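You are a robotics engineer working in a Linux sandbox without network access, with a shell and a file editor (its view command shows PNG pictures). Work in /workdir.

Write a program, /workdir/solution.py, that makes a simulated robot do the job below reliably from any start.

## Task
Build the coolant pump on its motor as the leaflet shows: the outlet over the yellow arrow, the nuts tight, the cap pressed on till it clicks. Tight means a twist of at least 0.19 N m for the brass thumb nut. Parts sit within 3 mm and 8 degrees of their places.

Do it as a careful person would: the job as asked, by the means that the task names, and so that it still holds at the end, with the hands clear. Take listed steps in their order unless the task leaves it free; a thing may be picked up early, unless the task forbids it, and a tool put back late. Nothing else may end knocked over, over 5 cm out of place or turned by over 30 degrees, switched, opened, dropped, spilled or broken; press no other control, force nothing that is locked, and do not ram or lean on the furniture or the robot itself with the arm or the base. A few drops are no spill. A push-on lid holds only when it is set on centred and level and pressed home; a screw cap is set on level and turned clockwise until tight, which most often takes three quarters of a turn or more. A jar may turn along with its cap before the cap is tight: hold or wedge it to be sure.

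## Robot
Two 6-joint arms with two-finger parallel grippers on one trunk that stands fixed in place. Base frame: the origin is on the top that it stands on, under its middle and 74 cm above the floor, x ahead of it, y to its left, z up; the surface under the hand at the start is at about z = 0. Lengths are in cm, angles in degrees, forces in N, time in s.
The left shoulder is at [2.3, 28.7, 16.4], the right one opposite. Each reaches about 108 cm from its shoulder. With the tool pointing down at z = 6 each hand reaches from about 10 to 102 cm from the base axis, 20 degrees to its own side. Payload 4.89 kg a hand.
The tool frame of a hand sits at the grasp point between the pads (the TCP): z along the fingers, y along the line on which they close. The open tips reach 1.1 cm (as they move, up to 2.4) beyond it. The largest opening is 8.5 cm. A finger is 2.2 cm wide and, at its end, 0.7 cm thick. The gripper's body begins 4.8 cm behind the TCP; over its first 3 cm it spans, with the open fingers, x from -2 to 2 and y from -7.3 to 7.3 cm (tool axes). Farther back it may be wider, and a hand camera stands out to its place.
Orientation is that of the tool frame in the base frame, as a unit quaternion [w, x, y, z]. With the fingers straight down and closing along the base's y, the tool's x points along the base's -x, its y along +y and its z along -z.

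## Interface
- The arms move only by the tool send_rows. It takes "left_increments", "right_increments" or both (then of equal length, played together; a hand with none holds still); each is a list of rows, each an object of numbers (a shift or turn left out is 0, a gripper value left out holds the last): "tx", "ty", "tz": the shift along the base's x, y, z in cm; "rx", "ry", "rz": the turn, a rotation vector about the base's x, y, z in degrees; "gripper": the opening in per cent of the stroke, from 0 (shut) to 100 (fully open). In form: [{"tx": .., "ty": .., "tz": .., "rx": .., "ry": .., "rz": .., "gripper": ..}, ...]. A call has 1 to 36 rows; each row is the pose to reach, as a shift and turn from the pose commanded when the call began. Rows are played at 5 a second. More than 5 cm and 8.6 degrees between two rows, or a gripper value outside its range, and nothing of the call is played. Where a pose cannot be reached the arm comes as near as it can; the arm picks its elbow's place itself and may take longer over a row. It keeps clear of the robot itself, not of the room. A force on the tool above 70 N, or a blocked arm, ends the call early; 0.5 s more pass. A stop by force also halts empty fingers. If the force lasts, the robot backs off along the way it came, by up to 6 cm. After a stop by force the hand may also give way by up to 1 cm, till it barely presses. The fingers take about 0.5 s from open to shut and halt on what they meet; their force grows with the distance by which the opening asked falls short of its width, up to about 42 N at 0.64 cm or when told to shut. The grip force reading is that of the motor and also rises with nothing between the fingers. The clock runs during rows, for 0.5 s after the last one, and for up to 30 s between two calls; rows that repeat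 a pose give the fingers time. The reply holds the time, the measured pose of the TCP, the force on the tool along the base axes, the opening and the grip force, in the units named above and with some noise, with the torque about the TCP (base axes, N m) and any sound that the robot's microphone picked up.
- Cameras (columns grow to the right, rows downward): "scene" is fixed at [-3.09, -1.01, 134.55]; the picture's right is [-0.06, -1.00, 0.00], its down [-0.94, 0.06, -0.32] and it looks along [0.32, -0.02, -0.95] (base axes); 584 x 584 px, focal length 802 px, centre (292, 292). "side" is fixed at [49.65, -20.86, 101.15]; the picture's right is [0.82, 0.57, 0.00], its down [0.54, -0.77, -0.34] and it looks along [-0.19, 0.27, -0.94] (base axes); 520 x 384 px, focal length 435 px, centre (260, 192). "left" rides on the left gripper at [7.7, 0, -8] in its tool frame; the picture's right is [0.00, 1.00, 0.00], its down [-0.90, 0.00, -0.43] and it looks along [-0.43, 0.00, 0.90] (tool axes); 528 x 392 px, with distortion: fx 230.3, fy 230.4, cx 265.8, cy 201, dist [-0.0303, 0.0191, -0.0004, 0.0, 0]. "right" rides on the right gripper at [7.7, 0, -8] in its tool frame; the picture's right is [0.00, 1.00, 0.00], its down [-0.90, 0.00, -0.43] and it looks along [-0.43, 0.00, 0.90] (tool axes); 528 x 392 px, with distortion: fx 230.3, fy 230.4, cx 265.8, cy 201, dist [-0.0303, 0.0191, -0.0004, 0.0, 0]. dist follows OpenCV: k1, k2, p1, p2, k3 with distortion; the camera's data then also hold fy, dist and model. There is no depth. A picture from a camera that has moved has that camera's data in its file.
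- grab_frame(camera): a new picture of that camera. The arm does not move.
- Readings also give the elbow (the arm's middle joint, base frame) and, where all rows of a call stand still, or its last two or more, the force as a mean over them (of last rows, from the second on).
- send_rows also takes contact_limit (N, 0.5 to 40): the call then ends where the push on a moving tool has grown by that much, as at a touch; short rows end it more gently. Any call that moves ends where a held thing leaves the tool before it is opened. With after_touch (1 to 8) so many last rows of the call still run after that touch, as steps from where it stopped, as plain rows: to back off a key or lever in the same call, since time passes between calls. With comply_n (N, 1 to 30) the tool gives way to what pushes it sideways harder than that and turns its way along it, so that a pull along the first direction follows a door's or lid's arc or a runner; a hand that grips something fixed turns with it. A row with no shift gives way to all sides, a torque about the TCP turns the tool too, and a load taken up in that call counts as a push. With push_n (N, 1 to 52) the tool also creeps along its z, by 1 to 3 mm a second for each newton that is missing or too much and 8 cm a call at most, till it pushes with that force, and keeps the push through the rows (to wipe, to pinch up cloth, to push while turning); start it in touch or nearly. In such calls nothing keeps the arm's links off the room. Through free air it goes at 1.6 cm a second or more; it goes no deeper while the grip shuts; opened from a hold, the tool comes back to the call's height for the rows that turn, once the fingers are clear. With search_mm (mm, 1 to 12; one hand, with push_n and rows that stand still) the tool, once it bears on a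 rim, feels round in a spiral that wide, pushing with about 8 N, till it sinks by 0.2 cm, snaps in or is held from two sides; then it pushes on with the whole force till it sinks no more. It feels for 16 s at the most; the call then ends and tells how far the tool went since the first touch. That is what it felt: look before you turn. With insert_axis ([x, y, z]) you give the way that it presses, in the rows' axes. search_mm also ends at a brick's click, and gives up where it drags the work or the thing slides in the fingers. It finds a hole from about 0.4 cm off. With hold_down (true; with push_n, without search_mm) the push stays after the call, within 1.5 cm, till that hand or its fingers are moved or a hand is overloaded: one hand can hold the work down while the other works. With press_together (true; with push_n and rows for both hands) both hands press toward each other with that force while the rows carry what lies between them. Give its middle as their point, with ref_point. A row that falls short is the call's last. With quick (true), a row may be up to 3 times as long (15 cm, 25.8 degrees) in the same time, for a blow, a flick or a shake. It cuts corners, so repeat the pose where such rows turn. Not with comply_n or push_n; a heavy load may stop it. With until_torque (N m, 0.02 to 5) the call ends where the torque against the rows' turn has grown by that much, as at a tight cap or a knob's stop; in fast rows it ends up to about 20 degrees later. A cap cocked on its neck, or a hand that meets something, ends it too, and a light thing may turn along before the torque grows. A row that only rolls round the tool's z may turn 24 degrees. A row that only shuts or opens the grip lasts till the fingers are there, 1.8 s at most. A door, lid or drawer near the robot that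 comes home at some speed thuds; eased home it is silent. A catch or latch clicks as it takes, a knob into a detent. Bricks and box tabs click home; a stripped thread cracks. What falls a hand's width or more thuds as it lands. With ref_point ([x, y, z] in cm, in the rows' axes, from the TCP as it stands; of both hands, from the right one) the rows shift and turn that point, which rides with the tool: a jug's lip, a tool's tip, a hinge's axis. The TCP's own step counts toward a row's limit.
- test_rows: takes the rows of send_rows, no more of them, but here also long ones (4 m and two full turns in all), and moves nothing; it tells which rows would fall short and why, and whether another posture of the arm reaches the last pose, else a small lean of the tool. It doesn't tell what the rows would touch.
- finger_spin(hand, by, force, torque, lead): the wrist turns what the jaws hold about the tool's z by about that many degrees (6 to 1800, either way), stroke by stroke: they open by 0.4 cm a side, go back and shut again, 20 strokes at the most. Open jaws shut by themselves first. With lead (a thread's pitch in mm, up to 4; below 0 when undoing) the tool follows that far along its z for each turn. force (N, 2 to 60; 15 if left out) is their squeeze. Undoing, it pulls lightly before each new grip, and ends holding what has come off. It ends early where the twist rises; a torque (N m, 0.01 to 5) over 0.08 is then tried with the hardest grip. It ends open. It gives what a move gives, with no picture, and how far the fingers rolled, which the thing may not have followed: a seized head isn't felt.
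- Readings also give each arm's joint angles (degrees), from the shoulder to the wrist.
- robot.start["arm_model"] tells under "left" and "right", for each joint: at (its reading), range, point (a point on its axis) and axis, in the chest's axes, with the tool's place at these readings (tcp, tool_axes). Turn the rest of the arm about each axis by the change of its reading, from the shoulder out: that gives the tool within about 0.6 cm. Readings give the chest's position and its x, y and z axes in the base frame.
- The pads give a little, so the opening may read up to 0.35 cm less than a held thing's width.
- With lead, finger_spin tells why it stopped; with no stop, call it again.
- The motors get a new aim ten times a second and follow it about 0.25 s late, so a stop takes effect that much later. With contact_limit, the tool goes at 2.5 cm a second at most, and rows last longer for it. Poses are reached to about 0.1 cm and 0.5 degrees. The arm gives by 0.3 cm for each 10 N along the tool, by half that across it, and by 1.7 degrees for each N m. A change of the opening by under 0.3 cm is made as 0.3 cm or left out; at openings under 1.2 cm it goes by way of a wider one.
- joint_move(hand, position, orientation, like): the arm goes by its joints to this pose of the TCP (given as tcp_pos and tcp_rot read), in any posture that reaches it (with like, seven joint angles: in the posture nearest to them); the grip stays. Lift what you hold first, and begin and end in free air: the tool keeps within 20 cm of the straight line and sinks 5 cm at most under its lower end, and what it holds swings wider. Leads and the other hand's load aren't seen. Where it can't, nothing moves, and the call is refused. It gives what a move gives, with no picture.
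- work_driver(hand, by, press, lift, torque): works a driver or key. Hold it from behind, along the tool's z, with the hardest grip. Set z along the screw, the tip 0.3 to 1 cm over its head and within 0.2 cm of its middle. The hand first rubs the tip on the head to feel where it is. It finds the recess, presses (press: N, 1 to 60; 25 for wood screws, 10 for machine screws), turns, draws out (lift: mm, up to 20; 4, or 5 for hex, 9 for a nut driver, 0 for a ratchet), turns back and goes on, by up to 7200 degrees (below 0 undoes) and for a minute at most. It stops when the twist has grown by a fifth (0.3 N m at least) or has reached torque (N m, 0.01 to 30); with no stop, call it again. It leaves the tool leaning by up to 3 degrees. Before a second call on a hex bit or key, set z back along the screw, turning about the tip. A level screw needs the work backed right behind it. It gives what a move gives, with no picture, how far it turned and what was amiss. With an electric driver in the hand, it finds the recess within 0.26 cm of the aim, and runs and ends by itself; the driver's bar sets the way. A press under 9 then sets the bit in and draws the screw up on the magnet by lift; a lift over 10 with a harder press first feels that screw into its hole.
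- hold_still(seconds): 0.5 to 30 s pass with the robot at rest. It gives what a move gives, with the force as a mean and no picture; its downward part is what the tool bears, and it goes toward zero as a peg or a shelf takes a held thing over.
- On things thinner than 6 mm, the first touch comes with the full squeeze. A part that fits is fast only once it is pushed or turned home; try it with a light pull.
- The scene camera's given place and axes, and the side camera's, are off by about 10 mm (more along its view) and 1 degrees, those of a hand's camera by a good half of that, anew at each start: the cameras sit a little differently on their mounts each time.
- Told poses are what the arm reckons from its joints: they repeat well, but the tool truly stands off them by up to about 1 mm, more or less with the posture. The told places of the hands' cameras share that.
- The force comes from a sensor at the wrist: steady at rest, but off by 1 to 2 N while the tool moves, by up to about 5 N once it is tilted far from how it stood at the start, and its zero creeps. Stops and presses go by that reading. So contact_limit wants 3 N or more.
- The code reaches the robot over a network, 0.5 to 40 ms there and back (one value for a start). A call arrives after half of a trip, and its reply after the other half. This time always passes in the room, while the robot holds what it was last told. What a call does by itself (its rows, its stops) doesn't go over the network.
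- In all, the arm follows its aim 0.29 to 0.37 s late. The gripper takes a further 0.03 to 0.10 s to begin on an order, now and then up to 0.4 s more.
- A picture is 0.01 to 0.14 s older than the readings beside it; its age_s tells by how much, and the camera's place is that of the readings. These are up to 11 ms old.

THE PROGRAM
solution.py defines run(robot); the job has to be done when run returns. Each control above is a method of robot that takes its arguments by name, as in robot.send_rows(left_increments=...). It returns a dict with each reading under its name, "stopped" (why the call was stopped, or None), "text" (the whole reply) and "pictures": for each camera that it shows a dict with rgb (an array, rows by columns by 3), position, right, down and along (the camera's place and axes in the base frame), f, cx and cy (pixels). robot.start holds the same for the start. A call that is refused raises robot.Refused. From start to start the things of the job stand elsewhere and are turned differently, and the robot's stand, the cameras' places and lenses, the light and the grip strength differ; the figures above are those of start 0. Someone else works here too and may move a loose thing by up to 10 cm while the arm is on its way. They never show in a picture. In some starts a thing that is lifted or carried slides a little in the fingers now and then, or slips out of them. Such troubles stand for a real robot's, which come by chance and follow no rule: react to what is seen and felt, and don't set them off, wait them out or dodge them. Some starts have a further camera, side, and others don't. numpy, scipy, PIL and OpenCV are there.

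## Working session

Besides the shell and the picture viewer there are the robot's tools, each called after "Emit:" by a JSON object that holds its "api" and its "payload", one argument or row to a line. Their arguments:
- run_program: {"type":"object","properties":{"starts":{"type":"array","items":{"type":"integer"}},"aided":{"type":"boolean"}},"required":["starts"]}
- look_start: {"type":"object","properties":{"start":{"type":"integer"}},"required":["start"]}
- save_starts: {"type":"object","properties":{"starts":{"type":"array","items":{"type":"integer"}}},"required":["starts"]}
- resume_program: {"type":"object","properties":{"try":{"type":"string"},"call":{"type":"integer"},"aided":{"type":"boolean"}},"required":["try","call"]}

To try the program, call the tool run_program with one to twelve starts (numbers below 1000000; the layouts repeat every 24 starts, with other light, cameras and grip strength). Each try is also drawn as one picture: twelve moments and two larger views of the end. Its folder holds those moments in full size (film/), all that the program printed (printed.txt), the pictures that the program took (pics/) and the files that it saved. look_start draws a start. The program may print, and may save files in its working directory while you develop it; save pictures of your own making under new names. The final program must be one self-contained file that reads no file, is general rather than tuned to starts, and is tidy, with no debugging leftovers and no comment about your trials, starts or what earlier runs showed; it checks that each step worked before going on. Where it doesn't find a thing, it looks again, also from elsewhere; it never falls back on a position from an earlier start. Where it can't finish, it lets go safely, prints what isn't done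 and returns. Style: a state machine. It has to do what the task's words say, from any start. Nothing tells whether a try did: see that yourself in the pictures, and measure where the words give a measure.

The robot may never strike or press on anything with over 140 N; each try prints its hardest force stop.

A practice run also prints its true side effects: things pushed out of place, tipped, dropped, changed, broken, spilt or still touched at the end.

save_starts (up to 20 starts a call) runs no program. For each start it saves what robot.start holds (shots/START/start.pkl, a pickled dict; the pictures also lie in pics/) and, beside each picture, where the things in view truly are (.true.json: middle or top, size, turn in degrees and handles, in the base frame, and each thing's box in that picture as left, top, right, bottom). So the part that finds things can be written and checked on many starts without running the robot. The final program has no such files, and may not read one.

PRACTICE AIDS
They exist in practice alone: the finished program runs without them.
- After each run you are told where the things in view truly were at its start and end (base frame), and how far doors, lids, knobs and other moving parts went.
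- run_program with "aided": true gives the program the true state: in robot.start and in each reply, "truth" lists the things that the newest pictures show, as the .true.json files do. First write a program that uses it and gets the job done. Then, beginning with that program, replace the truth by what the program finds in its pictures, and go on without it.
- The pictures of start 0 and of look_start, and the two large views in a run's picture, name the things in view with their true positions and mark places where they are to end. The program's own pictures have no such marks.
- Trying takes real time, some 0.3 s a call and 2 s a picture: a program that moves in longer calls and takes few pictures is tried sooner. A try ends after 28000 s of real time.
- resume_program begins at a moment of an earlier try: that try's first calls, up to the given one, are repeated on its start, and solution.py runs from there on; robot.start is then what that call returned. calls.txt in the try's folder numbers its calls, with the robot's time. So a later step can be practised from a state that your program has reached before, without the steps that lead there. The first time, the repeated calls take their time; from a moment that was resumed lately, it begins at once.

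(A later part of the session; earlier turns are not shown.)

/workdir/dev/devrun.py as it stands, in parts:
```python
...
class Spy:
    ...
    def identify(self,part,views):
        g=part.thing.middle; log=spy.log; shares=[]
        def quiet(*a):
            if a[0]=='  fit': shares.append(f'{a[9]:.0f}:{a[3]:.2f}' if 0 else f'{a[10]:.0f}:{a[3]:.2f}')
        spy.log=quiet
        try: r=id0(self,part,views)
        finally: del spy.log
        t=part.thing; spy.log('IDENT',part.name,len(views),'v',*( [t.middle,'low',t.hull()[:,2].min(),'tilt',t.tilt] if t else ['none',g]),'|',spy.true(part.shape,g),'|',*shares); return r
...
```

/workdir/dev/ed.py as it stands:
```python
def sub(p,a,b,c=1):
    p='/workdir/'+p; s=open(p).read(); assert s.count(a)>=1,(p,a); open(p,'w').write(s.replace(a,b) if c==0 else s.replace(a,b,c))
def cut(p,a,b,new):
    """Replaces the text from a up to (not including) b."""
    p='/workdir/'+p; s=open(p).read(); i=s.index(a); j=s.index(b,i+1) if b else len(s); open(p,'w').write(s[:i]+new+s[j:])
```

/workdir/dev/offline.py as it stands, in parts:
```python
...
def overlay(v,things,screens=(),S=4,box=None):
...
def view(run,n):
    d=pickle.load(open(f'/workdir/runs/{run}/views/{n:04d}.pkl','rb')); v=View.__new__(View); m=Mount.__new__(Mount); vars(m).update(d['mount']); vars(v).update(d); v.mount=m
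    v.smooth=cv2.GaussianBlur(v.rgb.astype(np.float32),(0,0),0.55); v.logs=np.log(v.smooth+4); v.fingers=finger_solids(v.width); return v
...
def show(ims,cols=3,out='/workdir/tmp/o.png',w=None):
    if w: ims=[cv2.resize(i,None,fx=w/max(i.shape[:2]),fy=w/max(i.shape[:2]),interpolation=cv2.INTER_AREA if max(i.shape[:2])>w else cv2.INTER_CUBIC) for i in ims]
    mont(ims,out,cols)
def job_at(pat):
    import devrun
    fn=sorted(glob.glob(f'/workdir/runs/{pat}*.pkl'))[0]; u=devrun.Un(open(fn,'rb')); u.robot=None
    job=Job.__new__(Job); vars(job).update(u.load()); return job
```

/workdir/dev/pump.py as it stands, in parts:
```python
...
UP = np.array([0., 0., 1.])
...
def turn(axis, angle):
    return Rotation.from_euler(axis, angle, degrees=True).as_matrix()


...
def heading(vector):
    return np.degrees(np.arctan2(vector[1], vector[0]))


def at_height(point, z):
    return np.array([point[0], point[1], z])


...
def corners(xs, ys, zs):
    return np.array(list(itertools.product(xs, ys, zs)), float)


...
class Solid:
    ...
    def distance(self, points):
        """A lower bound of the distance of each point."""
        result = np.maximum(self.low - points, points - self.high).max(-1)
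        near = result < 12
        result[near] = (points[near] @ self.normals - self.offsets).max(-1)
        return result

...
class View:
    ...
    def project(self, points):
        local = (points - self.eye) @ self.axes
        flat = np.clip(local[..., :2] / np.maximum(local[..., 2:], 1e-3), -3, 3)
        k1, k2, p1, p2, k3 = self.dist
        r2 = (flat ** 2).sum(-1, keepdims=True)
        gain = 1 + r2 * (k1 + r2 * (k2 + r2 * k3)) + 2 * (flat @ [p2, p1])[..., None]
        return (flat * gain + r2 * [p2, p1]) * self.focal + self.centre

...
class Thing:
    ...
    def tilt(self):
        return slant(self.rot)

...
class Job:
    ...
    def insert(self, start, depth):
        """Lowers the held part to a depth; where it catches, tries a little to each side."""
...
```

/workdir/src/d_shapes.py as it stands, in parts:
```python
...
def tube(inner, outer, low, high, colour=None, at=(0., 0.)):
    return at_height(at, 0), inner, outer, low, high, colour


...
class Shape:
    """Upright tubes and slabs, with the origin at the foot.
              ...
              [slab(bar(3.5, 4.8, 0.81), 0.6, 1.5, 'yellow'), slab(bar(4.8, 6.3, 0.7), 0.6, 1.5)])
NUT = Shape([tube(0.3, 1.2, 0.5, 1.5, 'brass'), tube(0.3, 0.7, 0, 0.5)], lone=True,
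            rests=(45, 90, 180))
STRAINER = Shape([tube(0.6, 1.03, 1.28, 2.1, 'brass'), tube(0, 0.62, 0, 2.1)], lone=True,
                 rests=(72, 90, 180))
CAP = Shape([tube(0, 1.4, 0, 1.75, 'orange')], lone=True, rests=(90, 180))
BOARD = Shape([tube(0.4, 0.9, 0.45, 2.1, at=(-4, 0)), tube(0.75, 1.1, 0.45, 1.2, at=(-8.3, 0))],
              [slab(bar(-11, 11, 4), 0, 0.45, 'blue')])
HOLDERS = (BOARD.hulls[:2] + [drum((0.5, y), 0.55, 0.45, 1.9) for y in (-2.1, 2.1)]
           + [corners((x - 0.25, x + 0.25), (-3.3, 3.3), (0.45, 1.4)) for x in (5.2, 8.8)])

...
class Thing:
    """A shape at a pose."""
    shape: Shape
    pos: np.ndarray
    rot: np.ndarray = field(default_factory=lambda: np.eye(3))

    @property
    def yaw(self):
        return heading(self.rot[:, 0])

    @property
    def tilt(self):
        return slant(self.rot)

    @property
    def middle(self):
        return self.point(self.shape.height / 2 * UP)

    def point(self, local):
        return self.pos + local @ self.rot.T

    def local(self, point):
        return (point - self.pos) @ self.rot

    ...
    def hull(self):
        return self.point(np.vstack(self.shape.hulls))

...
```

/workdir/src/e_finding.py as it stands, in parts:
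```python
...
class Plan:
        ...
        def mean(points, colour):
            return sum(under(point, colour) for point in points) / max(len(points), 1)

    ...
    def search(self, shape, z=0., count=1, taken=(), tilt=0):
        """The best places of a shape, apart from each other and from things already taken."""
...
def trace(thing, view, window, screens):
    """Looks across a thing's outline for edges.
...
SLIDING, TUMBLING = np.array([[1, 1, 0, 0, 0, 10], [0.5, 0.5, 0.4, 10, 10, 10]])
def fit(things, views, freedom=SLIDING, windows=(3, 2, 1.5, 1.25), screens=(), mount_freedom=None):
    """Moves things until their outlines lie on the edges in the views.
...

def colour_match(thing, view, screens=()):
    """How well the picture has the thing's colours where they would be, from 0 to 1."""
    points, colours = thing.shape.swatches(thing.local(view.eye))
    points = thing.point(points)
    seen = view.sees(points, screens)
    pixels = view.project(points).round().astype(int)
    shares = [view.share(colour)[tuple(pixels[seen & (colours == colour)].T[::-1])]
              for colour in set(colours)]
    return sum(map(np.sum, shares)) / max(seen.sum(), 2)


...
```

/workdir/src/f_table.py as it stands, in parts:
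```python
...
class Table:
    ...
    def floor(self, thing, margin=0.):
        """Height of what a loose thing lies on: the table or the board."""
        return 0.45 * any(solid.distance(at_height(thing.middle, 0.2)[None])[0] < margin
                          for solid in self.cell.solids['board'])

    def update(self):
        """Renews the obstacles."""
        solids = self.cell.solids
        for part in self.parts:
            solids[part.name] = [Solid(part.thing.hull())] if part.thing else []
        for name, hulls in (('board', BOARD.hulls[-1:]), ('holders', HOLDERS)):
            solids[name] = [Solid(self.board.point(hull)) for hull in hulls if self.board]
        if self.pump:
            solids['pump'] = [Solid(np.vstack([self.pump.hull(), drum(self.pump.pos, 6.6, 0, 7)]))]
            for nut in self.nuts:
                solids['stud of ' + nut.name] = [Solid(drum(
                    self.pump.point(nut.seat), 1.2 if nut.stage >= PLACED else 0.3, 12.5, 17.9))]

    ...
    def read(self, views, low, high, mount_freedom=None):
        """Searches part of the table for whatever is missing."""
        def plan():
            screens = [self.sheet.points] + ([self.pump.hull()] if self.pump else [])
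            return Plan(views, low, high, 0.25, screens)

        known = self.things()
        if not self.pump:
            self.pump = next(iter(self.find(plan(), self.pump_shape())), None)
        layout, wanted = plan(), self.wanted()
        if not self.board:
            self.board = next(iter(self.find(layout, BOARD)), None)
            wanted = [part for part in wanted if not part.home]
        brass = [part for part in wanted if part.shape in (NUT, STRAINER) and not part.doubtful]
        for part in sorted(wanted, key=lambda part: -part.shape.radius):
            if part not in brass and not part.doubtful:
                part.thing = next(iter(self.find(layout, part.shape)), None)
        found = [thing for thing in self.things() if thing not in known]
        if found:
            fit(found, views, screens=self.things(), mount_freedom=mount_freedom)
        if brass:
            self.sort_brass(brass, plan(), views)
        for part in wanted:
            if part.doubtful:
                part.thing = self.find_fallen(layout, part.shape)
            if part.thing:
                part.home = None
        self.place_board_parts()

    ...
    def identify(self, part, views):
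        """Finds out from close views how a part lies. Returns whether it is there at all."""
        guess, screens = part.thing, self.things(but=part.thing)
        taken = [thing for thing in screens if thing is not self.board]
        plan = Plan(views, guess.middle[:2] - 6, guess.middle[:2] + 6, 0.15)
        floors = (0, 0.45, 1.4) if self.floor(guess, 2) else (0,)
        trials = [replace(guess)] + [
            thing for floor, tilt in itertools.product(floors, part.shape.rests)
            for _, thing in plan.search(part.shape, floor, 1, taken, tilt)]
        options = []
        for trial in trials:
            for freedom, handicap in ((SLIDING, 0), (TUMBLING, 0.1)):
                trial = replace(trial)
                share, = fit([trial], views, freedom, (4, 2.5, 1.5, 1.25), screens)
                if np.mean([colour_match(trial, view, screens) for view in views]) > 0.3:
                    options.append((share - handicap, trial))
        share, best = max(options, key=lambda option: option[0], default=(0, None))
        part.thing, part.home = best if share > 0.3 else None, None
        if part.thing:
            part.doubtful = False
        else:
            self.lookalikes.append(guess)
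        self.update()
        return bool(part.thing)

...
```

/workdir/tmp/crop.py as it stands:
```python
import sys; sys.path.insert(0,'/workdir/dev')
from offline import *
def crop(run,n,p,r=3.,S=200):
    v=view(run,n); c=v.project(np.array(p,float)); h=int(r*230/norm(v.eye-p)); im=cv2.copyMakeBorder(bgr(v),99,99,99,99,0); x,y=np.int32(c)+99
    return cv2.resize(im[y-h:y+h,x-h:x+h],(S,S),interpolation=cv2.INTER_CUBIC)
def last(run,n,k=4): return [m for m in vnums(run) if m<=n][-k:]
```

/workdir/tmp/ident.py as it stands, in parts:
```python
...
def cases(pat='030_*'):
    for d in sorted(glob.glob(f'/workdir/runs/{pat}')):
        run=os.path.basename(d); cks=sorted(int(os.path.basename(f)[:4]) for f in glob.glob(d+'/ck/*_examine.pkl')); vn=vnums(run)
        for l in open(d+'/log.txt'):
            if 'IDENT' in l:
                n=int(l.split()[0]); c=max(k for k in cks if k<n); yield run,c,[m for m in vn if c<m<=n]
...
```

```bash
cd /workdir && cat > tmp/t1.py <<'E'
import sys; sys.path.insert(0,'/workdir/tmp')
from crop import *
ims=[]
for run,n,p in (('030_start9',296,(37.1,3.1,.9)),('030_start9',329,(52.3,-3.8,1.3)),('030_start12',563,(44.8,-11.7,1.2)),('030_start12',589,(52,-27.3,.8))):
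    ns=last(run,n); ims+=[crop(run,m,p,2.4,240) for m in ns]
show(ims,4)
E
python3 tmp/t1.py
```

```text
Traceback (most recent call last):
  File "/workdir/tmp/t1.py", line 5, in <module>
    ns=last(run,n); ims+=[crop(run,m,p,2.4,240) for m in ns]
                          ~~~~^^^^^^^^^^^^^^^^^
  File "/workdir/tmp/crop.py", line 5, in crop
    return cv2.resize(im[y-h:y+h,x-h:x+h],(S,S),interpolation=cv2.INTER_CUBIC)
           ~~~~~~~~~~^^^^^^^^^^^^^^^^^^^^^^^^^^^^^^^^^^^^^^^^^^^^^^^^^^^^^^^^^
cv2.error: OpenCV(4.12.0) /io/opencv/modules/imgproc/src/resize.cpp:4208: error: (-215:Assertion failed) !ssize.empty() in function 'resize'
```

View /workdir/tmp/o.png

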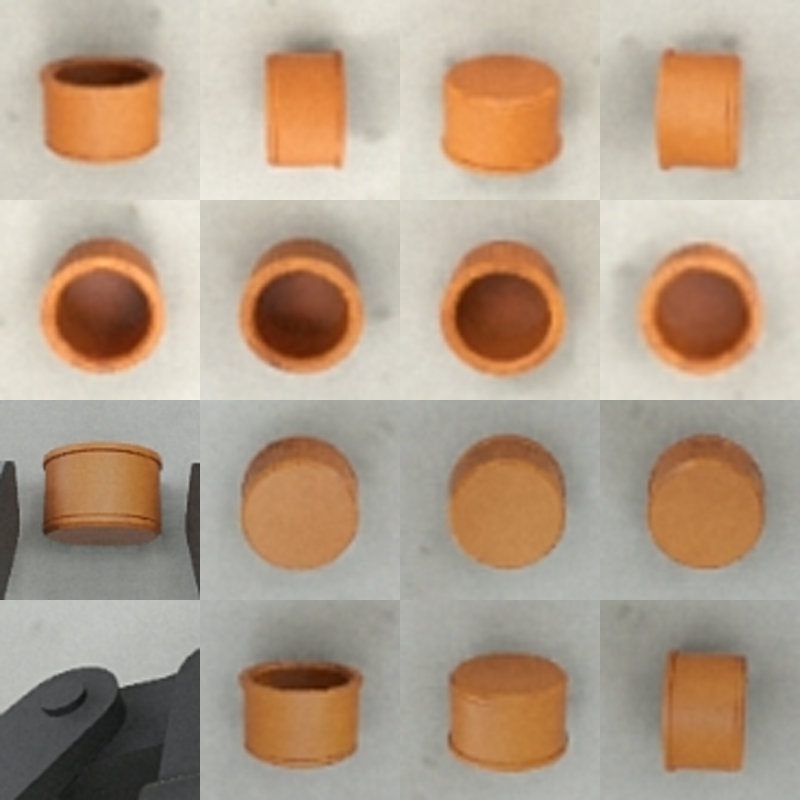

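```bash
cd /workdir && cat > tmp/t1.py <<'E'
import sys; sys.path.insert(0,'/workdir/tmp')
from crop import *
ims=[]
for run,n,p in (('030_start12',563,(44.8,-11.7,1.2)),('030_start12',589,(52,-27.3,.8)),('030_start12',285,(18.3,30.1,.9))):
    ns=last(run,n,3); ims+=[crop(run,m,p,2.2,240) for m in ns]
show(ims,3)
E
python3 tmp/t1.py
```

```text
(no output)
```

View /workdir/tmp/o.png

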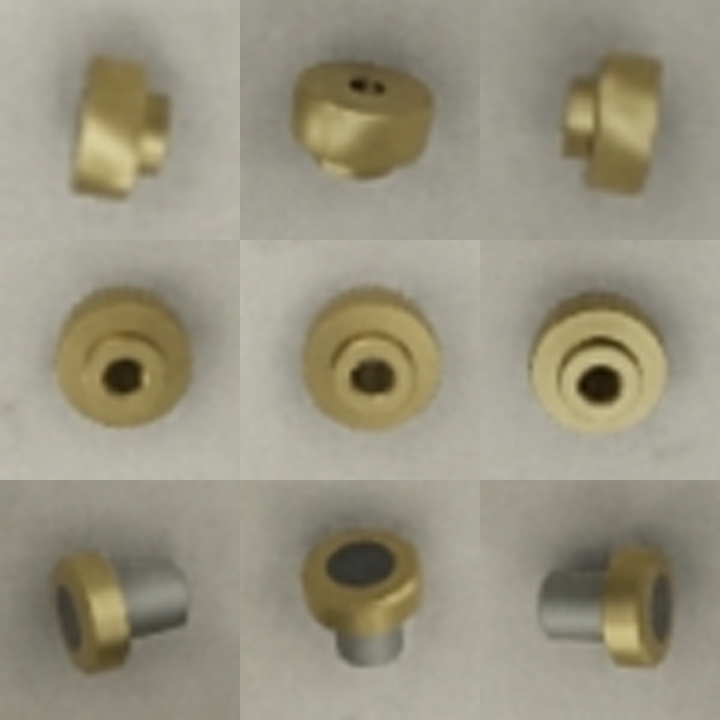

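```bash
cd /workdir && cp -r src tmp/src_030 && cat > tmp/e.py <<'E'
exec(open('/workdir/dev/ed.py').read())
sub('src/d_shapes.py',"""NUT = Shape([tube(0.3, 1.2, 0.5, 1.5, 'brass'), tube(0.3, 0.7, 0, 0.5)], lone=True,
            rests=(45, 90, 180))""","""NUT = Shape([tube(0.3, 1.2, 0.5, 1.5, 'brass'), tube(0.3, 0.7, 0, 0.5, 'brass')], lone=True,
            rests=(45, 90, 180))""")
sub('src/d_shapes.py',"""CAP = Shape([tube(0, 1.4, 0, 1.75, 'orange')], lone=True, rests=(90, 180))""",
"""CAP = Shape([tube(1.06, 1.35, 0.2, 1.55, 'orange'), tube(0, 1.38, 1.55, 1.75, 'orange'),
             tube(1.06, 1.45, 0, 0.2, 'orange')], lone=True, rests=(86, 180))""")
sub('src/d_shapes.py',"""HOLDERS = (""","""BOARD_TOP, RAIL_TOP = 0.6, 1.4
HOLDERS = (""")
sub('src/d_shapes.py',"(-3.3, 3.3), (0.45, 1.4))","(-3.3, 3.3), (0.45, RAIL_TOP))")
sub('src/f_table.py',"""        return 0.45 * any(solid.distance(at_height(thing.middle, 0.2)[None])[0] < margin
                          for solid in self.cell.solids['board'])""","""        return BOARD_TOP * any(solid.distance(at_height(thing.middle, 0.2)[None])[0] < margin
                               for solid in self.cell.solids['board'])""")
sub('src/f_table.py',"""(('board', BOARD.hulls[-1:]), ('holders', HOLDERS))""","""(('board', [corners((-11, 11), (-4, 4), (0, BOARD_TOP))]),
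                            ('holders', HOLDERS))""")
sub('src/e_finding.py',"""def colour_match(""","""def evidence(thing, views, screens):
    \"\"\"Counts the points of an outline that lie on edges, less a part of those that do not.\"\"\"
    traces = (trace(thing, view, 1.25, screens) for view in views)
    return sum((strength * (np.abs(offset) < 0.6) - 0.25).sum() for *_, offset, strength in traces)


def colour_match(""")
cut('src/f_table.py',"        floors = (0, 0.45, 1.4)","        if part.thing:\n            part.doubtful = False","""        floors = (0, BOARD_TOP, RAIL_TOP) if self.floor(guess, 2) else (0,)
        trials = [thing for floor, tilt in itertools.product(floors, part.shape.rests)
                  for _, thing in plan.search(part.shape, floor, 1, taken, tilt)]
        trials += [thing.turned_round() for thing in trials if 10 < thing.tilt < 170] + [guess]
        options = []
        for trial in trials:
            for freedom, weight in ((SLIDING, 1), (TUMBLING, 0.7)):
                trial = replace(trial)
                share, = fit([trial], views, freedom, (4, 2.5, 1.5, 1.25), screens)
                if (share > 0.3 and trial.hull()[:, 2].min() > self.floor(trial, -1) - 0.2
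                        and np.mean([colour_match(trial, view, screens) for view in views]) > 0.3):
                    options.append((weight * evidence(trial, views, screens), trial))
        self.dbg = ' '.join(f'{t.tilt:.0f}/{heading(t.rot[:,2]):.0f}/{t.hull()[:, 2].min():.1f}:{e:.0f}' for e, t in sorted(options, key=lambda o: -o[0])[:5])
        _, part.thing = max(options, key=lambda option: option[0], default=(0, None))
        part.home = None
""")
sub('src/d_shapes.py',"""    def point(self, local):""","""    @property
    def waist(self):
        \"\"\"The middle of its main tube.\"\"\"
        return self.point(np.mean(self.shape.tubes[0][3:5]) * UP)

    def turned_round(self):
        half = turn('z', 180)
        return Thing(self.shape, self.waist + half @ (self.pos - self.waist), half @ self.rot)

    def point(self, local):""")
E
python3 tmp/e.py && sh dev/build.sh && cat > tmp/both.sh <<'E'
cd /workdir; (python3 tmp/ident.py 0/2 "$@" > tmp/i0.txt 2>&1 & python3 tmp/ident.py 1/2 "$@" > tmp/i1.txt 2>&1; wait); cat tmp/i0.txt tmp/i1.txt | sort -k2,2 -k3,3n > tmp/i.txt
E
sh tmp/both.sh cap nut; grep -v "none |" tmp/i.txt
```

```text
ok  start12 563 mb nut 1 44.8,-11.8,1.22 t90 y176 | 44.8,-11.7,1.2 t90 90/176/0.0:158 90/175/0.1:125 90/-4/0.0:105 90/-5/0.1:79 45/65/0.0:24
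ok  start12 589 mb nut 1 51.9,-27.3,0.75 t180 y-0 | 52.0,-27.3,0.8 t180 180/-0/0.0:102 178/32/0.1:85 0/0/0.0:20 0/-74/0.1:14
ok  start17 569 cap 35.0,-12.0,1.54 t86 y-136 | 34.9,-12.0,1.3 t86 86/-136/-0.0:175 87/-136/-0.1:139 86/44/0.0:129 93/44/0.0:100 0/0/0.0:86
ok  start2 264 cap 19.2,-29.6,1.54 t86 y154 | 19.2,-29.6,1.3 t86 86/154/0.0:136 87/154/-0.1:118 87/154/-0.1:117 90/153/0.0:81 88/-28/-0.1:33
ok  start2 291 cap 18.9,-30.0,1.06 t179 y-3 | 18.9,-30.0,0.9 t180 179/-3/0.2:188 180/0/0.0:174 0/-143/0.3:123 5/-4/0.2:97 5/15/0.2:96
ok  start2 338 cap 35.0,-52.0,1.54 t86 y76 | 35.0,-52.0,1.3 t86 86/76/0.0:178 85/76/-0.1:159 86/-104/0.0:38 86/-104/0.0:35
ok  start2 364 cap 34.0,-32.8,1.02 t0 y94 | 34.0,-32.8,0.9 t0 0/94/0.1:172 0/0/0.0:151 0/9/0.1:119 0/13/0.1:115
ok  start22 343 cap 34.4,-41.7,1.44 t86 y36 | 34.3,-41.7,1.3 t86 86/36/-0.1:111 86/36/0.0:85 93/-144/0.0:77 86/-143/0.0:30
ok  start22 375 cap 43.1,-33.0,0.87 t0 y0 | 43.0,-33.0,0.9 t0 0/0/0.0:172 0/90/0.0:130 1/78/-0.0:130 0/128/0.2:110
ok  start22 414 cap 28.9,-28.5,1.07 t179 y46 | 28.9,-28.5,0.9 t180 179/46/0.2:128 180/0/0.0:110 6/97/0.2:71 7/29/0.1:43 0/0/0.0:40
ok  start5 103 cap 26.5,-12.0,1.05 t180 y138 | 26.5,-12.1,0.9 t180 180/138/0.2:181 180/0/0.0:173 6/109/0.2:85 6/-33/0.2:76 0/0/0.0:73
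ok  start5 132 cap 31.1,-17.9,1.31 t90 y118 | 31.0,-17.9,1.3 t86 90/118/-0.2:128 86/118/0.0:123 86/118/-0.1:88 86/118/-0.1:87 93/-63/-0.0:59
ok  start5 163 cap 31.0,-18.0,1.33 t90 y-1 | 31.0,-18.1,1.3 t86 90/-1/-0.2:178 86/-1/0.0:170 86/-1/-0.1:134 89/-0/-0.1:126 93/179/-0.0:102
ok  start5 190 cap 31.1,-18.1,0.87 t0 y0 | 31.1,-18.1,0.9 t0 0/0/0.0:144 1/17/0.0:109 1/10/0.0:108 0/-60/0.2:79
ok  start9 237 cap 32.2,7.8,1.54 t86 y132 | 32.2,7.8,1.3 t86 86/132/0.0:168 86/132/-0.1:139 94/-48/-0.0:92 86/-49/0.0:40
ok  start9 266 cap 34.2,3.0,1.54 t86 y-180 | 34.1,3.0,1.3 t86 86/-180/0.0:97 87/-180/-0.1:90 87/180/-0.1:87 90/180/0.0:62 93/0/0.0:60
ok  start9 296 cap 37.2,3.1,1.06 t180 y20 | 37.1,3.1,0.9 t180 180/20/0.2:185 180/0/0.0:163 6/46/0.2:81 6/50/0.2:80 0/0/0.0:67
ok  start9 329 cap 52.3,-3.7,1.54 t86 y-92 | 52.3,-3.8,1.3 t86 86/-92/0.0:115 86/-93/-0.0:75 86/87/0.0:55 93/87/-0.0:50 8/-177/0.0:28
BAD start12 526 mb nut 1 44.6,-11.6,1.04 t45 y-118 | 44.8,-11.7,1.2 t90 45/-118/-0.0:25 10/30/0.1:24 45/-86/0.0:24 46/-115/0.0:15 39/43/0.1:8
BAD start17 526 cap 51.3,-14.5,1.07 t179 y21 | 45.7,-16.5,5.9 t0 179/21/0.2:158 180/-0/0.0:147 0/0/0.0:92 7/59/0.1:57
BAD start2 230 cap 17.3,-30.3,1.09 t4 y65 | 19.9,-23.8,5.9 t0 4/65/0.1:110 168/-102/0.1:62
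```

```bash
cd /workdir && cat > tmp/t2.py <<'E'
import sys; sys.path.insert(0,'/workdir/tmp')
from ident import *
want={('030_start17',569):86,('030_start2',264):86,('030_start2',291):180,('030_start2',338):86,('030_start2',364):0,('030_start22',375):0,('030_start5',103):180,('030_start5',163):86,('030_start9',237):86,('030_start9',296):180,('030_start5',190):0}
C=[]
for run,c,ns in cases():
    if (run,ns[-1]) in want:
        job=job_at(f'{run}/ck/{c:04d}_examine'); V=[view(run,m) for m in ns]; job.table.identify(job.part,V); C.append((job.part.thing,V,want[run,ns[-1]]))
names='ri rw rr rt z0 z1 z2 z3'.split(); p=np.array([1.06,1.35,1.45,1.38,0,0.2,1.55,1.75])
def mk(p): return Shape([tube(p[0],p[1],p[5],p[6],'orange'),tube(0,p[3],p[6],p[7],'orange'),tube(p[0],p[2],p[4],p[5],'orange')])
def ev(p,refit=False):
    S=mk(p); tot=0
    for t,V,_ in C:
        t.shape=S
        if refit: fit([t],V,TUMBLING,(2,1.25))
        for v in V:
            _,_,o,s=trace(t,v,1.25,()); tot+=(s*np.exp(-(o/0.45)**2)).sum()
    return tot
for it in range(4):
    b=ev(p,True)
    for k in range(8):
        if k==7: continue
        for d in (0.06,-0.06,0.025,-0.025):
            q=p.copy(); q[k]+=d; e=ev(q)
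            if e>b: b,p=e,q
    print(round(b),dict(zip(names,p.round(3))),flush=True)
ev(p,True)
for t,V,w in C: print(w,round(t.tilt,1),'foot z',t.pos[2].round(2),'top z',t.point(1.75*UP)[2].round(2))
E
python3 tmp/t2.py | sed 's/np.float64//g'
```

```text
3485 {'ri': (1.145), 'rw': (1.435), 'rr': (1.425), 'rt': (1.38), 'z0': (0.0), 'z1': (0.115), 'z2': (1.525), 'z3': (1.75)}
4181 {'ri': (1.145), 'rw': (1.435), 'rr': (1.45), 'rt': (1.38), 'z0': (0.06), 'z1': (0.08), 'z2': (1.525), 'z3': (1.75)}
4483 {'ri': (1.145), 'rw': (1.435), 'rr': (1.45), 'rt': (1.38), 'z0': (0.06), 'z1': (0.08), 'z2': (1.585), 'z3': (1.75)}
4509 {'ri': (1.145), 'rw': (1.435), 'rr': (1.45), 'rt': (1.38), 'z0': (0.06), 'z1': (0.08), 'z2': (1.585), 'z3': (1.75)}
86 88.0 foot z 1.31 top z 1.36
86 84.4 foot z 1.31 top z 1.49
180 179.8 foot z 1.9 top z 0.15
86 84.6 foot z 1.33 top z 1.5
0 0.5 foot z 0.09 top z 1.84
0 0.7 foot z 0.03 top z 1.78
180 179.6 foot z 1.88 top z 0.13
86 83.9 foot z 1.3 top z 1.48
0 1.2 foot z 0.02 top z 1.77
86 85.5 foot z 1.3 top z 1.44
180 179.3 foot z 1.9 top z 0.15
```

```bash
cd /workdir && cat > tmp/t3.py <<'E'
import sys; sys.path.insert(0,'/workdir/tmp')
from ident import *
want={('030_start17',569):86,('030_start2',291):180,('030_start2',364):0,('030_start9',237):86}
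p=eval(sys.argv[1])
S=Shape([tube(p[0],p[1],p[5],p[6],'orange'),tube(0,p[3],p[6],p[7],'orange'),tube(p[0],p[2],p[4],p[5],'orange')]); ims=[]
for run,c,ns in cases():
    if (run,ns[-1]) in want:
        job=job_at(f'{run}/ck/{c:04d}_examine'); V=[view(run,m) for m in ns]; job.table.identify(job.part,V); t=job.part.thing; t.shape=S
        q=fit([t],V,TUMBLING,(2,1.5,1.25)); print(q,t.tilt.round(1),t.pos[2].round(2),t.point(p[7]*UP)[2].round(2))
        ims+=[overlay(v,[t],S=8,box=np.r_[v.project(t.middle)-24,v.project(t.middle)+24]) for v in V[:2]]
show(ims,4,w=300)
E
python3 tmp/t3.py "(1.12,1.38,1.46,1.41,0,0.15,1.62,1.82)"
```

```text
[np.float64(0.5790953593721022)] 86.2 1.39 1.51
[np.float64(0.8127322921655492)] 179.4 1.92 0.1
[np.float64(0.6262836870939835)] 0.8 -0.0 1.82
[np.float64(0.41677485163204747)] 85.0 1.46 1.62
```

View /workdir/tmp/o.png

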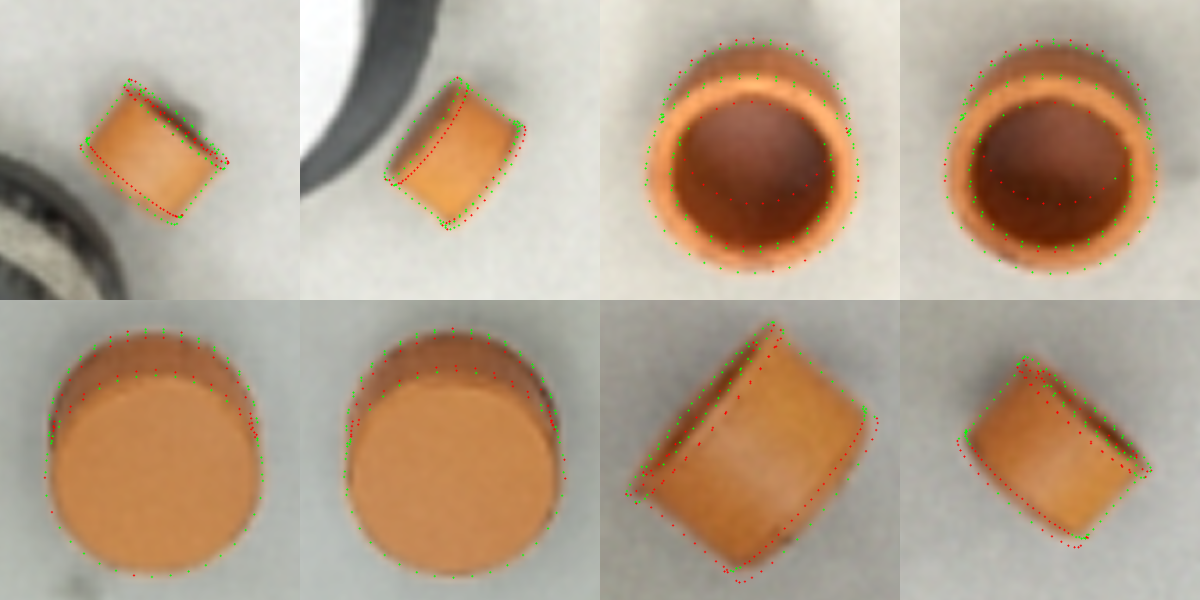

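```bash
cd /workdir && cat > tmp/e.py <<'E'
exec(open('/workdir/dev/ed.py').read())
cut('src/d_shapes.py',"CAP = Shape(","BOARD = Shape","""CAP = Shape([tube(0, 1.38, 0.04, 1.75, 'orange'), tube(1.12, 1.45, 0, 0.08)], lone=True,
            rests=(86, 180))
""")
sub('src/f_table.py',"self.floor(trial, -1) - 0.2","self.floor(trial, -1) - 0.3")
E
python3 tmp/e.py && sh dev/build.sh && sh tmp/both.sh; grep -v "none |" tmp/i.txt | cut -c1-150 | awk '{$1=$1};1' | sed 's/start//'
```

```text
ok 12 103 ust ring 24.4,12.8,0.25 t0 y0 | 24.4,12.8,0.3 t0 0/0/0.0:86 0/0/0.0:86 2/-171/0.0:67 2/-171/0.0:67 85/146/0.1:16
ok 12 199 strainer 28.1,13.3,1.05 t180 y0 | 28.2,13.3,1.1 t180 180/0/0.0:104 179/75/0.0:74 87/-134/0.1:45 0/0/0.0:35 0/0/0.0:32
ok 12 253 strainer 21.6,29.6,1.06 t74 y55 | 21.6,29.6,0.9 t72 74/55/0.1:77 72/53/0.0:75 90/57/0.0:39 101/55/0.0:29 89/-119/0.1:22
ok 12 285 strainer 18.3,30.1,0.93 t72 y6 | 18.3,30.1,0.9 t72 72/6/-0.0:100 73/6/0.1:85 90/5/0.0:53 88/6/0.0:38 175/47/0.1:12
ok 12 313 strainer 18.3,29.8,0.93 t72 y-7 | 18.3,29.8,0.9 t72 72/-7/0.0:120 73/-7/0.1:98
ok 12 341 strainer 18.4,30.0,0.93 t72 y3 | 18.3,30.1,0.9 t72 72/3/0.0:103 72/2/0.1:92
ok 12 376 strainer 18.4,30.0,0.93 t72 y3 | 18.3,30.1,0.9 t72 72/3/0.0:110 72/3/0.0:110 74/3/0.1:85 74/3/0.1:85 75/2/0.1:81
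ok 12 408 strainer 19.5,30.0,0.93 t72 y180 | 19.5,30.1,0.9 t72 72/180/0.0:108 74/179/0.1:84 90/-176/0.0:47 89/180/0.0:26 90/6/-0.0:19
ok 12 444 strainer 19.5,30.0,0.93 t72 y-180 | 19.5,30.1,0.9 t72 72/-180/0.0:97 72/-180/0.0:96 74/180/0.1:83 74/180/0.1:83 84/178/-0.0:28
ok 12 480 strainer 19.5,30.0,0.93 t72 y-180 | 19.5,30.1,0.9 t72 72/-180/0.0:95 72/-180/-0.0:95 74/180/0.1:69 74/180/0.1:69 90/-178/0.0:24
ok 12 563 mb nut 1 44.8,-11.8,1.22 t90 y176 | 44.8,-11.7,1.2 t90 90/176/0.0:158 90/175/0.1:125 90/-4/0.0:105 90/-5/0.1:79 45/65/0.0:24
ok 12 589 mb nut 1 51.9,-27.3,0.75 t180 y-0 | 52.0,-27.3,0.8 t180 180/-0/0.0:102 178/32/0.1:85 0/0/0.0:20 86/-83/-0.2:18 0/-74/0.1:14
ok 17 97 seal 18.7,1.8,1.53 t0 y0 | 18.7,1.8,1.6 t0 0/0/1.5:286 1/169/1.7:252 5/162/0.8:36
ok 17 210 spindle 9.6,7.9,3.40 t0 y0 | 9.6,7.9,3.4 t0 0/0/0.6:90 1/71/0.6:64 1/71/0.6:64 1/74/0.6:62 0/0/0.0:54
ok 17 252 spindle 17.1,13.2,0.41 t90 y-79 | 17.1,13.2,0.4 t90 90/-79/0.0:39 90/101/0.0:39 90/102/0.0:37 90/101/-0.0:29 90/-79/-0.0:29
ok 17 286 spindle 16.0,32.9,2.74 t0 y-141 | 16.0,32.9,2.8 t0 0/-141/-0.1:39 0/0/0.0:37 3/54/-0.1:26 3/53/-0.1:26
ok 17 342 strainer 42.5,-12.2,1.05 t0 y0 | 42.5,-12.2,1.1 t0 0/0/0.0:107 2/-122/0.1:107 1/-123/0.2:107 0/0/0.0:106 180/-0/0.0:57
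ok 17 382 strainer 39.2,-11.0,1.05 t180 y0 | 39.1,-11.0,1.1 t180 180/0/0.0:137 180/0/0.0:137 178/0/0.0:102 178/-1/0.0:102 0/0/0.0:56
ok 17 411 strainer 40.3,-6.2,0.93 t72 y150 | 40.3,-6.2,0.9 t72 72/150/0.0:115 74/150/0.1:97 89/49/-0.2:27 90/48/0.0:25 106/149/0.1:23
ok 17 441 strainer 39.3,-6.0,0.93 t72 y0 | 39.2,-6.1,0.9 t72 72/0/0.0:93 76/0/0.1:78 75/0/0.1:73 90/-1/0.0:60 90/177/0.0:31
ok 17 468 strainer 39.9,-6.0,1.17 t0 y120 | 39.9,-6.1,1.1 t0 0/120/0.1:118 0/0/0.0:109 2/15/0.1:91 2/10/0.1:86 178/-11/0.1:35
ok 17 569 cap 35.0,-12.0,1.54 t86 y-136 | 34.9,-12.0,1.3 t86 86/-136/0.0:239 87/-136/-0.1:176 93/43/-0.0:156 86/45/0.0:103 0/0/0.0:63
ok 19 99 strainer 45.0,1.5,0.93 t72 y99 | 45.0,1.5,0.9 t72 72/99/-0.0:123 72/99/0.0:123 75/100/0.1:84 74/100/0.1:80 74/100/0.1:80
ok 19 143 strainer 44.1,9.2,0.93 t72 y154 | 44.1,9.2,0.9 t72 72/154/-0.0:89 72/154/0.0:89 74/154/0.1:62 74/154/0.1:55 73/154/0.1:55
ok 19 194 strainer 44.1,9.2,0.93 t72 y153 | 44.1,9.2,0.9 t72 72/153/-0.0:74 72/154/0.0:74 76/150/0.2:59 74/153/0.1:55 73/153/0.1:53
ok 19 224 strainer 44.1,9.2,0.93 t72 y153 | 44.1,9.2,0.9 t72 72/153/0.0:72 72/153/0.0:71 75/150/0.1:60 73/153/0.1:56 73/153/0.1:56
ok 19 273 impeller 22.3,23.7,1.80 t69 y102 | 22.3,23.7,1.7 t68 69/102/0.0:204 68/102/0.0:140
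ok 19 305 impeller 22.1,24.0,1.50 t0 y0 | 22.1,24.0,1.5 t0 0/0/0.0:234 0/153/0.0:231 0/169/0.0:175 0/167/0.0:174
ok 19 347 impeller 21.2,24.1,1.50 t0 y0 | 21.2,24.1,1.5 t0 0/0/0.0:279 0/0/0.0:279 1/-157/0.0:203 1/-157/0.0:203
ok 19 404 seal 37.5,12.1,1.53 t0 y0 | 37.5,12.2,1.6 t0 0/0/1.5:385 0/28/1.6:288 6/150/1.0:108
ok 19 449 seal 30.0,17.2,0.13 t0 y0 | 30.0,17.2,0.2 t0 0/0/0.1:566 0/0/0.1:566 0/63/0.1:398 0/63/0.1:398
ok 19 508 r casing 51.3,26.2,2.39 t68 y157 | 51.3,26.2,2.4 t68 68/157/0.0:279 68/157/0.0:279 69/157/-0.0:199 69/157/-0.0:199
ok 19 542 r casing 52.0,27.0,2.05 t0 y0 | 52.0,27.0,2.1 t0 0/0/0.0:281 0/150/0.1:270 0/151/0.1:269 0/93/0.2:196
ok 2 264 cap 19.2,-29.6,1.54 t86 y153 | 19.2,-29.6,1.3 t86 86/153/0.0:150 85/153/-0.1:124 85/153/-0.1:123 90/153/0.0:88 93/-26/-0.0:80
ok 2 291 cap 18.9,-30.0,0.88 t180 y-0 | 18.9,-30.0,0.9 t180 180/-0/0.0:259 180/-32/0.1:216 0/-143/0.3:121 5/-36/0.3:100 5/-20/0.3:92
ok 2 338 cap 35.0,-52.0,1.54 t86 y75 | 35.0,-52.0,1.3 t86 86/75/-0.0:163 85/76/-0.1:129 94/-104/-0.0:79 86/-104/0.0:53
ok 2 364 cap 34.0,-32.8,1.02 t0 y94 | 34.0,-32.8,0.9 t0 0/94/0.1:174 0/0/0.0:164 0/-171/0.1:123 0/174/0.1:120 174/-135/-0.2:53
ok 2 456 ust ring 36.7,27.6,0.85 t0 y0 | 36.8,27.6,0.9 t180 0/0/0.6:93 6/153/0.6:83 6/152/0.6:82 5/162/0.6:81 5/162/0.6:81
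ok 2 524 ust ring 38.9,27.3,0.25 t0 y0 | 38.9,27.3,0.3 t180 0/0/0.0:93 0/0/0.0:93 3/151/0.0:79 3/151/0.0:79 3/150/0.0:78
ok 22 108 r casing 39.3,39.4,2.15 t1 y-138 | 39.4,39.4,2.1 t0 1/-138/0.1:214 0/0/0.0:157
ok 22 181 r casing 39.3,34.0,2.10 t179 y-22 | 39.3,33.9,2.1 t180 179/-22/-0.0:91 179/-22/-0.0:91 180/0/0.0:88 180/0/0.0:88
ok 22 215 r casing 51.0,34.5,2.39 t68 y18 | 51.0,34.5,2.4 t68 68/18/0.0:161 69/18/-0.0:152
ok 22 262 r casing 51.9,33.0,2.17 t0 y104 | 52.0,33.0,2.1 t0 0/104/0.1:324 0/-45/0.1:221 0/-45/0.1:221 0/0/0.0:198
ok 22 343 cap 34.4,-41.7,1.54 t86 y36 | 34.3,-41.7,1.3 t86 86/36/0.0:134 86/36/-0.1:118 93/-144/-0.1:70
ok 22 375 cap 43.1,-33.0,0.87 t0 y0 | 43.0,-33.0,0.9 t0 0/0/0.0:198 0/128/0.2:153 0/-173/0.0:144 0/-170/0.0:141 175/-152/-0.3:46
ok 22 414 cap 28.9,-28.5,0.88 t180 y-0 | 28.9,-28.5,0.9 t180 180/-0/0.0:174 179/8/0.1:153 6/100/0.3:68 6/93/0.2:66 0/0/0.0:23
ok 5 103 cap 26.5,-12.0,0.88 t180 y-0 | 26.5,-12.1,0.9 t180 180/-0/0.0:267 180/19/0.1:216 6/-43/0.2:81 6/150/0.3:77 0/0/0.0:47
ok 5 132 cap 31.0,-17.8,1.54 t86 y118 | 31.0,-17.9,1.3 t86 86/118/0.0:112 90/118/-0.2:93 85/118/-0.1:89 85/118/-0.1:89 93/-64/-0.0:56
ok 5 163 cap 31.1,-18.0,1.54 t86 y-1 | 31.0,-18.1,1.3 t86 86/-1/0.0:151 85/-1/-0.1:121 90/-1/-0.2:120 85/-1/-0.1:119 93/179/-0.1:101
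ok 5 190 cap 31.1,-18.1,0.87 t0 y0 | 31.1,-18.1,0.9 t0 0/0/0.0:155 0/-5/0.0:111 0/-58/0.0:109 0/-60/0.2:90 174/-119/-0.3:48
ok 7 103 seal 14.5,3.2,1.71 t1 y43 | 14.6,3.3,1.6 t0 1/43/1.7:327 0/0/1.5:283
ok 7 136 seal 13.9,2.8,1.71 t1 y71 | 14.0,2.8,1.6 t0 1/71/1.7:252 0/0/1.5:232 5/-166/0.9:49
ok 7 193 impeller 8.9,25.1,1.80 t69 y3 | 9.0,25.1,1.7 t68 69/3/-0.0:182 69/3/0.1:141
ok 7 222 impeller 16.0,24.0,1.67 t0 y-105 | 16.1,24.1,1.5 t0 0/-105/0.2:248 1/-82/0.1:181 1/-82/0.1:181 0/0/0.0:170
ok 7 257 impeller 20.9,19.7,1.50 t0 y0 | 21.0,19.7,1.5 t0 0/0/0.0:136 0/0/0.0:136 1/-83/0.1:129 1/-83/0.1:129 144/84/0.2:22
ok 9 106 spindle 35.0,43.0,3.40 t0 y0 | 35.0,43.0,3.4 t0 0/0/0.6:94 0/-146/0.6:66 0/-129/0.6:66 0/0/0.0:49 0/0/0.0:49
ok 9 150 spindle 34.5,41.9,1.01 t90 y157 | 34.5,41.9,1.0 t90 90/157/0.6:63 90/-23/0.6:63 90/157/0.7:53 90/-23/0.7:52 91/157/0.7:52
ok 9 237 cap 32.2,7.8,1.54 t86 y132 | 32.2,7.8,1.3 t86 86/132/0.0:192 86/132/-0.1:148 94/-48/-0.0:118 86/-50/-0.0:64
ok 9 266 cap 34.1,3.0,1.54 t86 y180 | 34.1,3.0,1.3 t86 86/180/0.0:127 90/-179/0.0:127 86/-180/-0.1:113 86/180/-0.1:109 93/-0/-0.1:70
ok 9 296 cap 37.2,3.1,0.88 t180 y0 | 37.1,3.1,0.9 t180 180/0/0.0:240 179/44/0.1:217 0/-66/0.3:94 5/29/0.3:84 5/42/0.3:81
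ok 9 329 cap 52.3,-3.7,1.54 t86 y-93 | 52.3,-3.8,1.3 t86 86/-93/0.0:142 87/-93/-0.2:121 93/87/-0.1:84 86/88/0.0:53 9/-172/-0.1:26
ok 9 424 r casing 1.4,26.0,2.39 t68 y152 | 1.4,25.9,2.4 t68 68/152/0.0:354 68/152/-0.0:353 69/152/0.0:283 69/152/0.0:283
ok 9 467 r casing 1.4,26.0,2.39 t68 y152 | 1.4,25.9,2.4 t68 68/152/0.0:434 68/152/0.0:431 69/152/-0.0:298 69/152/-0.0:298
ok 9 509 seal 35.0,32.1,1.53 t0 y0 | 35.0,32.0,1.6 t0 0/0/1.5:406 0/0/1.5:406 0/75/1.7:342 0/45/1.7:342 5/-128/0.9:100
ok 9 550 seal 34.5,32.1,1.53 t0 y0 | 34.5,32.1,1.6 t0 0/0/1.5:423 1/16/1.7:347 6/-122/1.0:160 0/0/0.7:70
ok 9 592 seal 36.2,33.7,1.29 t8 y10 | 36.2,33.7,1.2 t9 8/10/0.9:304 8/10/0.9:300 0/0/1.5:257 0/0/0.7:48 7/153/-0.1:28
BAD 12 526 mb nut 1 44.6,-11.6,1.04 t45 y-118 | 44.8,-11.7,1.2 t90 45/-118/-0.0:25 10/30/0.1:24 45/-86/0.0:24 46/-115/0.0:15 39/43/0.1:8
BAD 17 526 cap 51.3,-14.5,1.01 t179 y65 | 45.7,-16.5,5.9 t0 179/65/0.1:204 5/74/0.2:87 0/0/0.0:47
BAD 2 230 cap 17.3,-30.3,1.12 t5 y65 | 19.9,-23.8,5.9 t0 5/65/0.1:100 167/-111/-0.0:53 0/0/0.0:15
BAD 2 413 ust ring 35.6,27.6,0.94 t8 y160 | 35.7,27.6,0.9 t180 8/160/0.6:61 8/147/0.6:60 0/0/0.6:58 4/-130/0.5:43 9/153/0.2:24
BAD 2 484 ust ring 36.8,27.6,0.92 t6 y155 | 36.8,27.6,0.9 t180 6/155/0.6:96 0/0/0.6:72 8/172/0.5:67 8/160/0.5:66 8/166/0.5:66
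BAD 22 502 impeller 26.7,43.0,1.50 t0 y0 | 28.5,38.2,1.5 t0 0/0/0.0:242 0/130/0.0:174
BAD 22 524 impeller 31.3,39.2,1.50 t0 y0 | 28.5,38.2,1.5 t0 0/0/0.0:232 0/140/0.1:191
BAD 5 497 strainer 51.5,24.8,1.12 t74 y163 | 52.8,25.4,1.1 t0 74/163/0.2:91 72/163/0.0:89 72/163/0.0:89 73/163/0.2:83 73/163/0.2:83
BAD 5 531 strainer 46.2,27.0,1.26 t0 y168 | 52.8,25.4,1.1 t0 0/168/0.2:144 0/0/0.0:114 0/-164/0.1:105 1/-166/0.1:105 178/-76/0.1:51
BAD 5 573 strainer 46.9,28.1,1.05 t180 y-0 | 52.8,25.4,1.1 t0 180/-0/0.0:165 179/-146/-0.1:123 7/-143/-0.0:35 0/0/0.0:24 93/-6/-0.1:17
BAD 5 605 strainer 45.7,27.5,0.93 t72 y-10 | 52.8,25.4,1.1 t0 72/-10/0.0:128 74/-10/0.1:96 75/-10/0.1:95 90/-9/0.0:42 96/169/0.1:27
BAD 5 652 strainer 46.0,27.1,1.16 t0 y-95 | 52.8,25.4,1.1 t0 0/-95/0.1:122 0/0/0.0:91 4/-88/0.1:78 5/-86/0.1:76 178/-114/0.1:31
BAD 7 437 strainer 23.8,20.7,1.05 t180 y0 | 28.8,16.9,1.1 t0 180/0/0.0:133 177/14/-0.0:103 0/0/0.0:50 8/172/-0.2:40 85/16/-0.2:19
BAD 7 467 strainer 31.0,27.0,1.07 t180 y131 | none 180/131/0.0:161 180/0/0.0:148 179/61/0.1:116 179/61/0.1:116 0/0/0.0:41
BAD 7 499 strainer 31.0,27.1,1.09 t180 y16 | none 180/16/0.0:109 180/0/0.0:97 179/49/0.1:78 179/62/0.1:77 0/0/0.0:34
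BAD 7 531 strainer 31.0,27.2,1.05 t180 y0 | none 180/0/0.0:109 180/16/0.0:106 180/-143/0.1:79 180/-118/0.1:78 0/0/0.0:44
BAD 7 564 strainer 31.0,27.3,1.05 t180 y0 | none 180/0/0.0:112 180/73/-0.0:97 179/32/0.1:80 179/27/0.1:79 0/0/0.0:33
```

```bash
cd /workdir && cat > tmp/t1.py <<'E'
import sys; sys.path.insert(0,'/workdir/tmp')
from crop import *
from ident import cases
ims=[]
for run,n,p in (('030_start12',526,(44.8,-11.7,1.2)),('030_start2',230,(17.3,-30.3,.9))):
    ns=[c[2] for c in cases(run) if c[2][-1]==n][0]; ims+=[crop(run,m,p,4,240) for m in ns]; print([view(run,m).tcp.round(1) for m in ns])
show(ims,4)
E
python3 tmp/t1.py
```

```text
[array([ 44.6, -11.5,  11. ]), array([ 44.6, -11.5,  11. ]), array([ 44.5, -11.5,  11. ]), array([ 44.6, -11.6,  11. ])]
[array([ 19.9, -23.8,  11. ]), array([ 19.9, -23.8,  11. ]), array([ 19.9, -23.8,  11. ]), array([ 19.9, -23.8,  11. ])]
```

View /workdir/tmp/o.png

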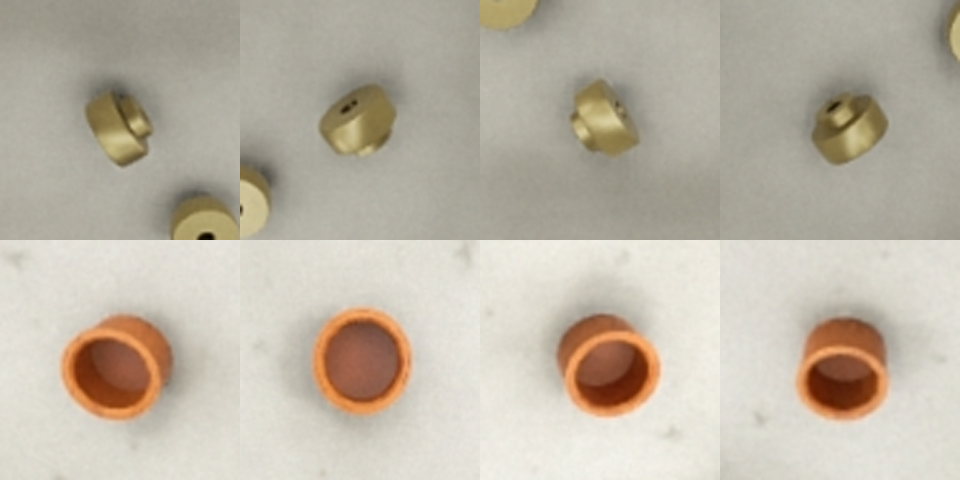

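```bash
cd /workdir && cat > tmp/e.py <<'E'
exec(open('/workdir/dev/ed.py').read())
cut('src/d_shapes.py',"    def turned_round(self):","    def point(self, local):","""    def turned(self, yaw):
        \"\"\"The same thing, turned about the vertical through its waist.\"\"\"
        rot = turn('z', yaw)
        return Thing(self.shape, self.waist + rot @ (self.pos - self.waist), rot @ self.rot)

""")
cut('src/f_table.py',"        trials = [thing for floor, tilt in","        part.home = None\n        if part.thing:\n            part.doubtful = False","""        trials = [guess] + [
            thing.turned(yaw) for floor, tilt in itertools.product(floors, part.shape.rests)
            for _, thing in plan.search(part.shape, floor, 1, taken, tilt)
            for yaw in range(0, 360 if tilt % 180 else 1, 45)]

        def fitted(trial, freedom, weight):
            thing = replace(trial)
            share, = fit([thing], views, freedom, (4, 2.5, 1.5, 1.25), screens)
            credible = (share > 0.3 and thing.hull()[:, 2].min() > self.floor(thing, -1) - 0.3
                        and np.mean([colour_match(thing, view, screens) for view in views]) > 0.3)
            return credible, weight * evidence(thing, views, screens), thing

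        options = sorted((fitted(trial, SLIDING, 1) for trial in trials), key=lambda o: -o[1])
        options += [fitted(thing, TUMBLING, 0.7) for *_, thing in options[:4]]
        self.dbg = ' '.join(f'{t.tilt:.0f}/{heading(t.rot[:,2]):.0f}/{t.hull()[:, 2].min():.1f}:{e:.0f}' for c, e, t in sorted(options, key=lambda o: -o[1])[:3] if c)
        credible, _, best = max(options, key=lambda option: option[:2])
        part.thing = best if credible else None
""")
E
python3 tmp/e.py && sh dev/build.sh && cp tmp/i.txt tmp/i_old.txt && time sh tmp/both.sh; diff <(cut -d'|' -f1 tmp/i_old.txt | sed 's/ y.*//' | sort -k2,2 -k3,3n) <(cut -d'|' -f1 tmp/i.txt | sed 's/ y.*//'| sort -k2,2 -k3,3n) | grep "^[<>]" | head -40; grep "none |" tmp/i.txt | wc -l
```

```text
> ok  start12 526 mb nut 1 44.8,-11.8,1.30 t90
< BAD start12 526 mb nut 1 44.6,-11.6,1.04 t45
20
real	2m27.033s
user	4m50.586s
sys	0m0.675s
```

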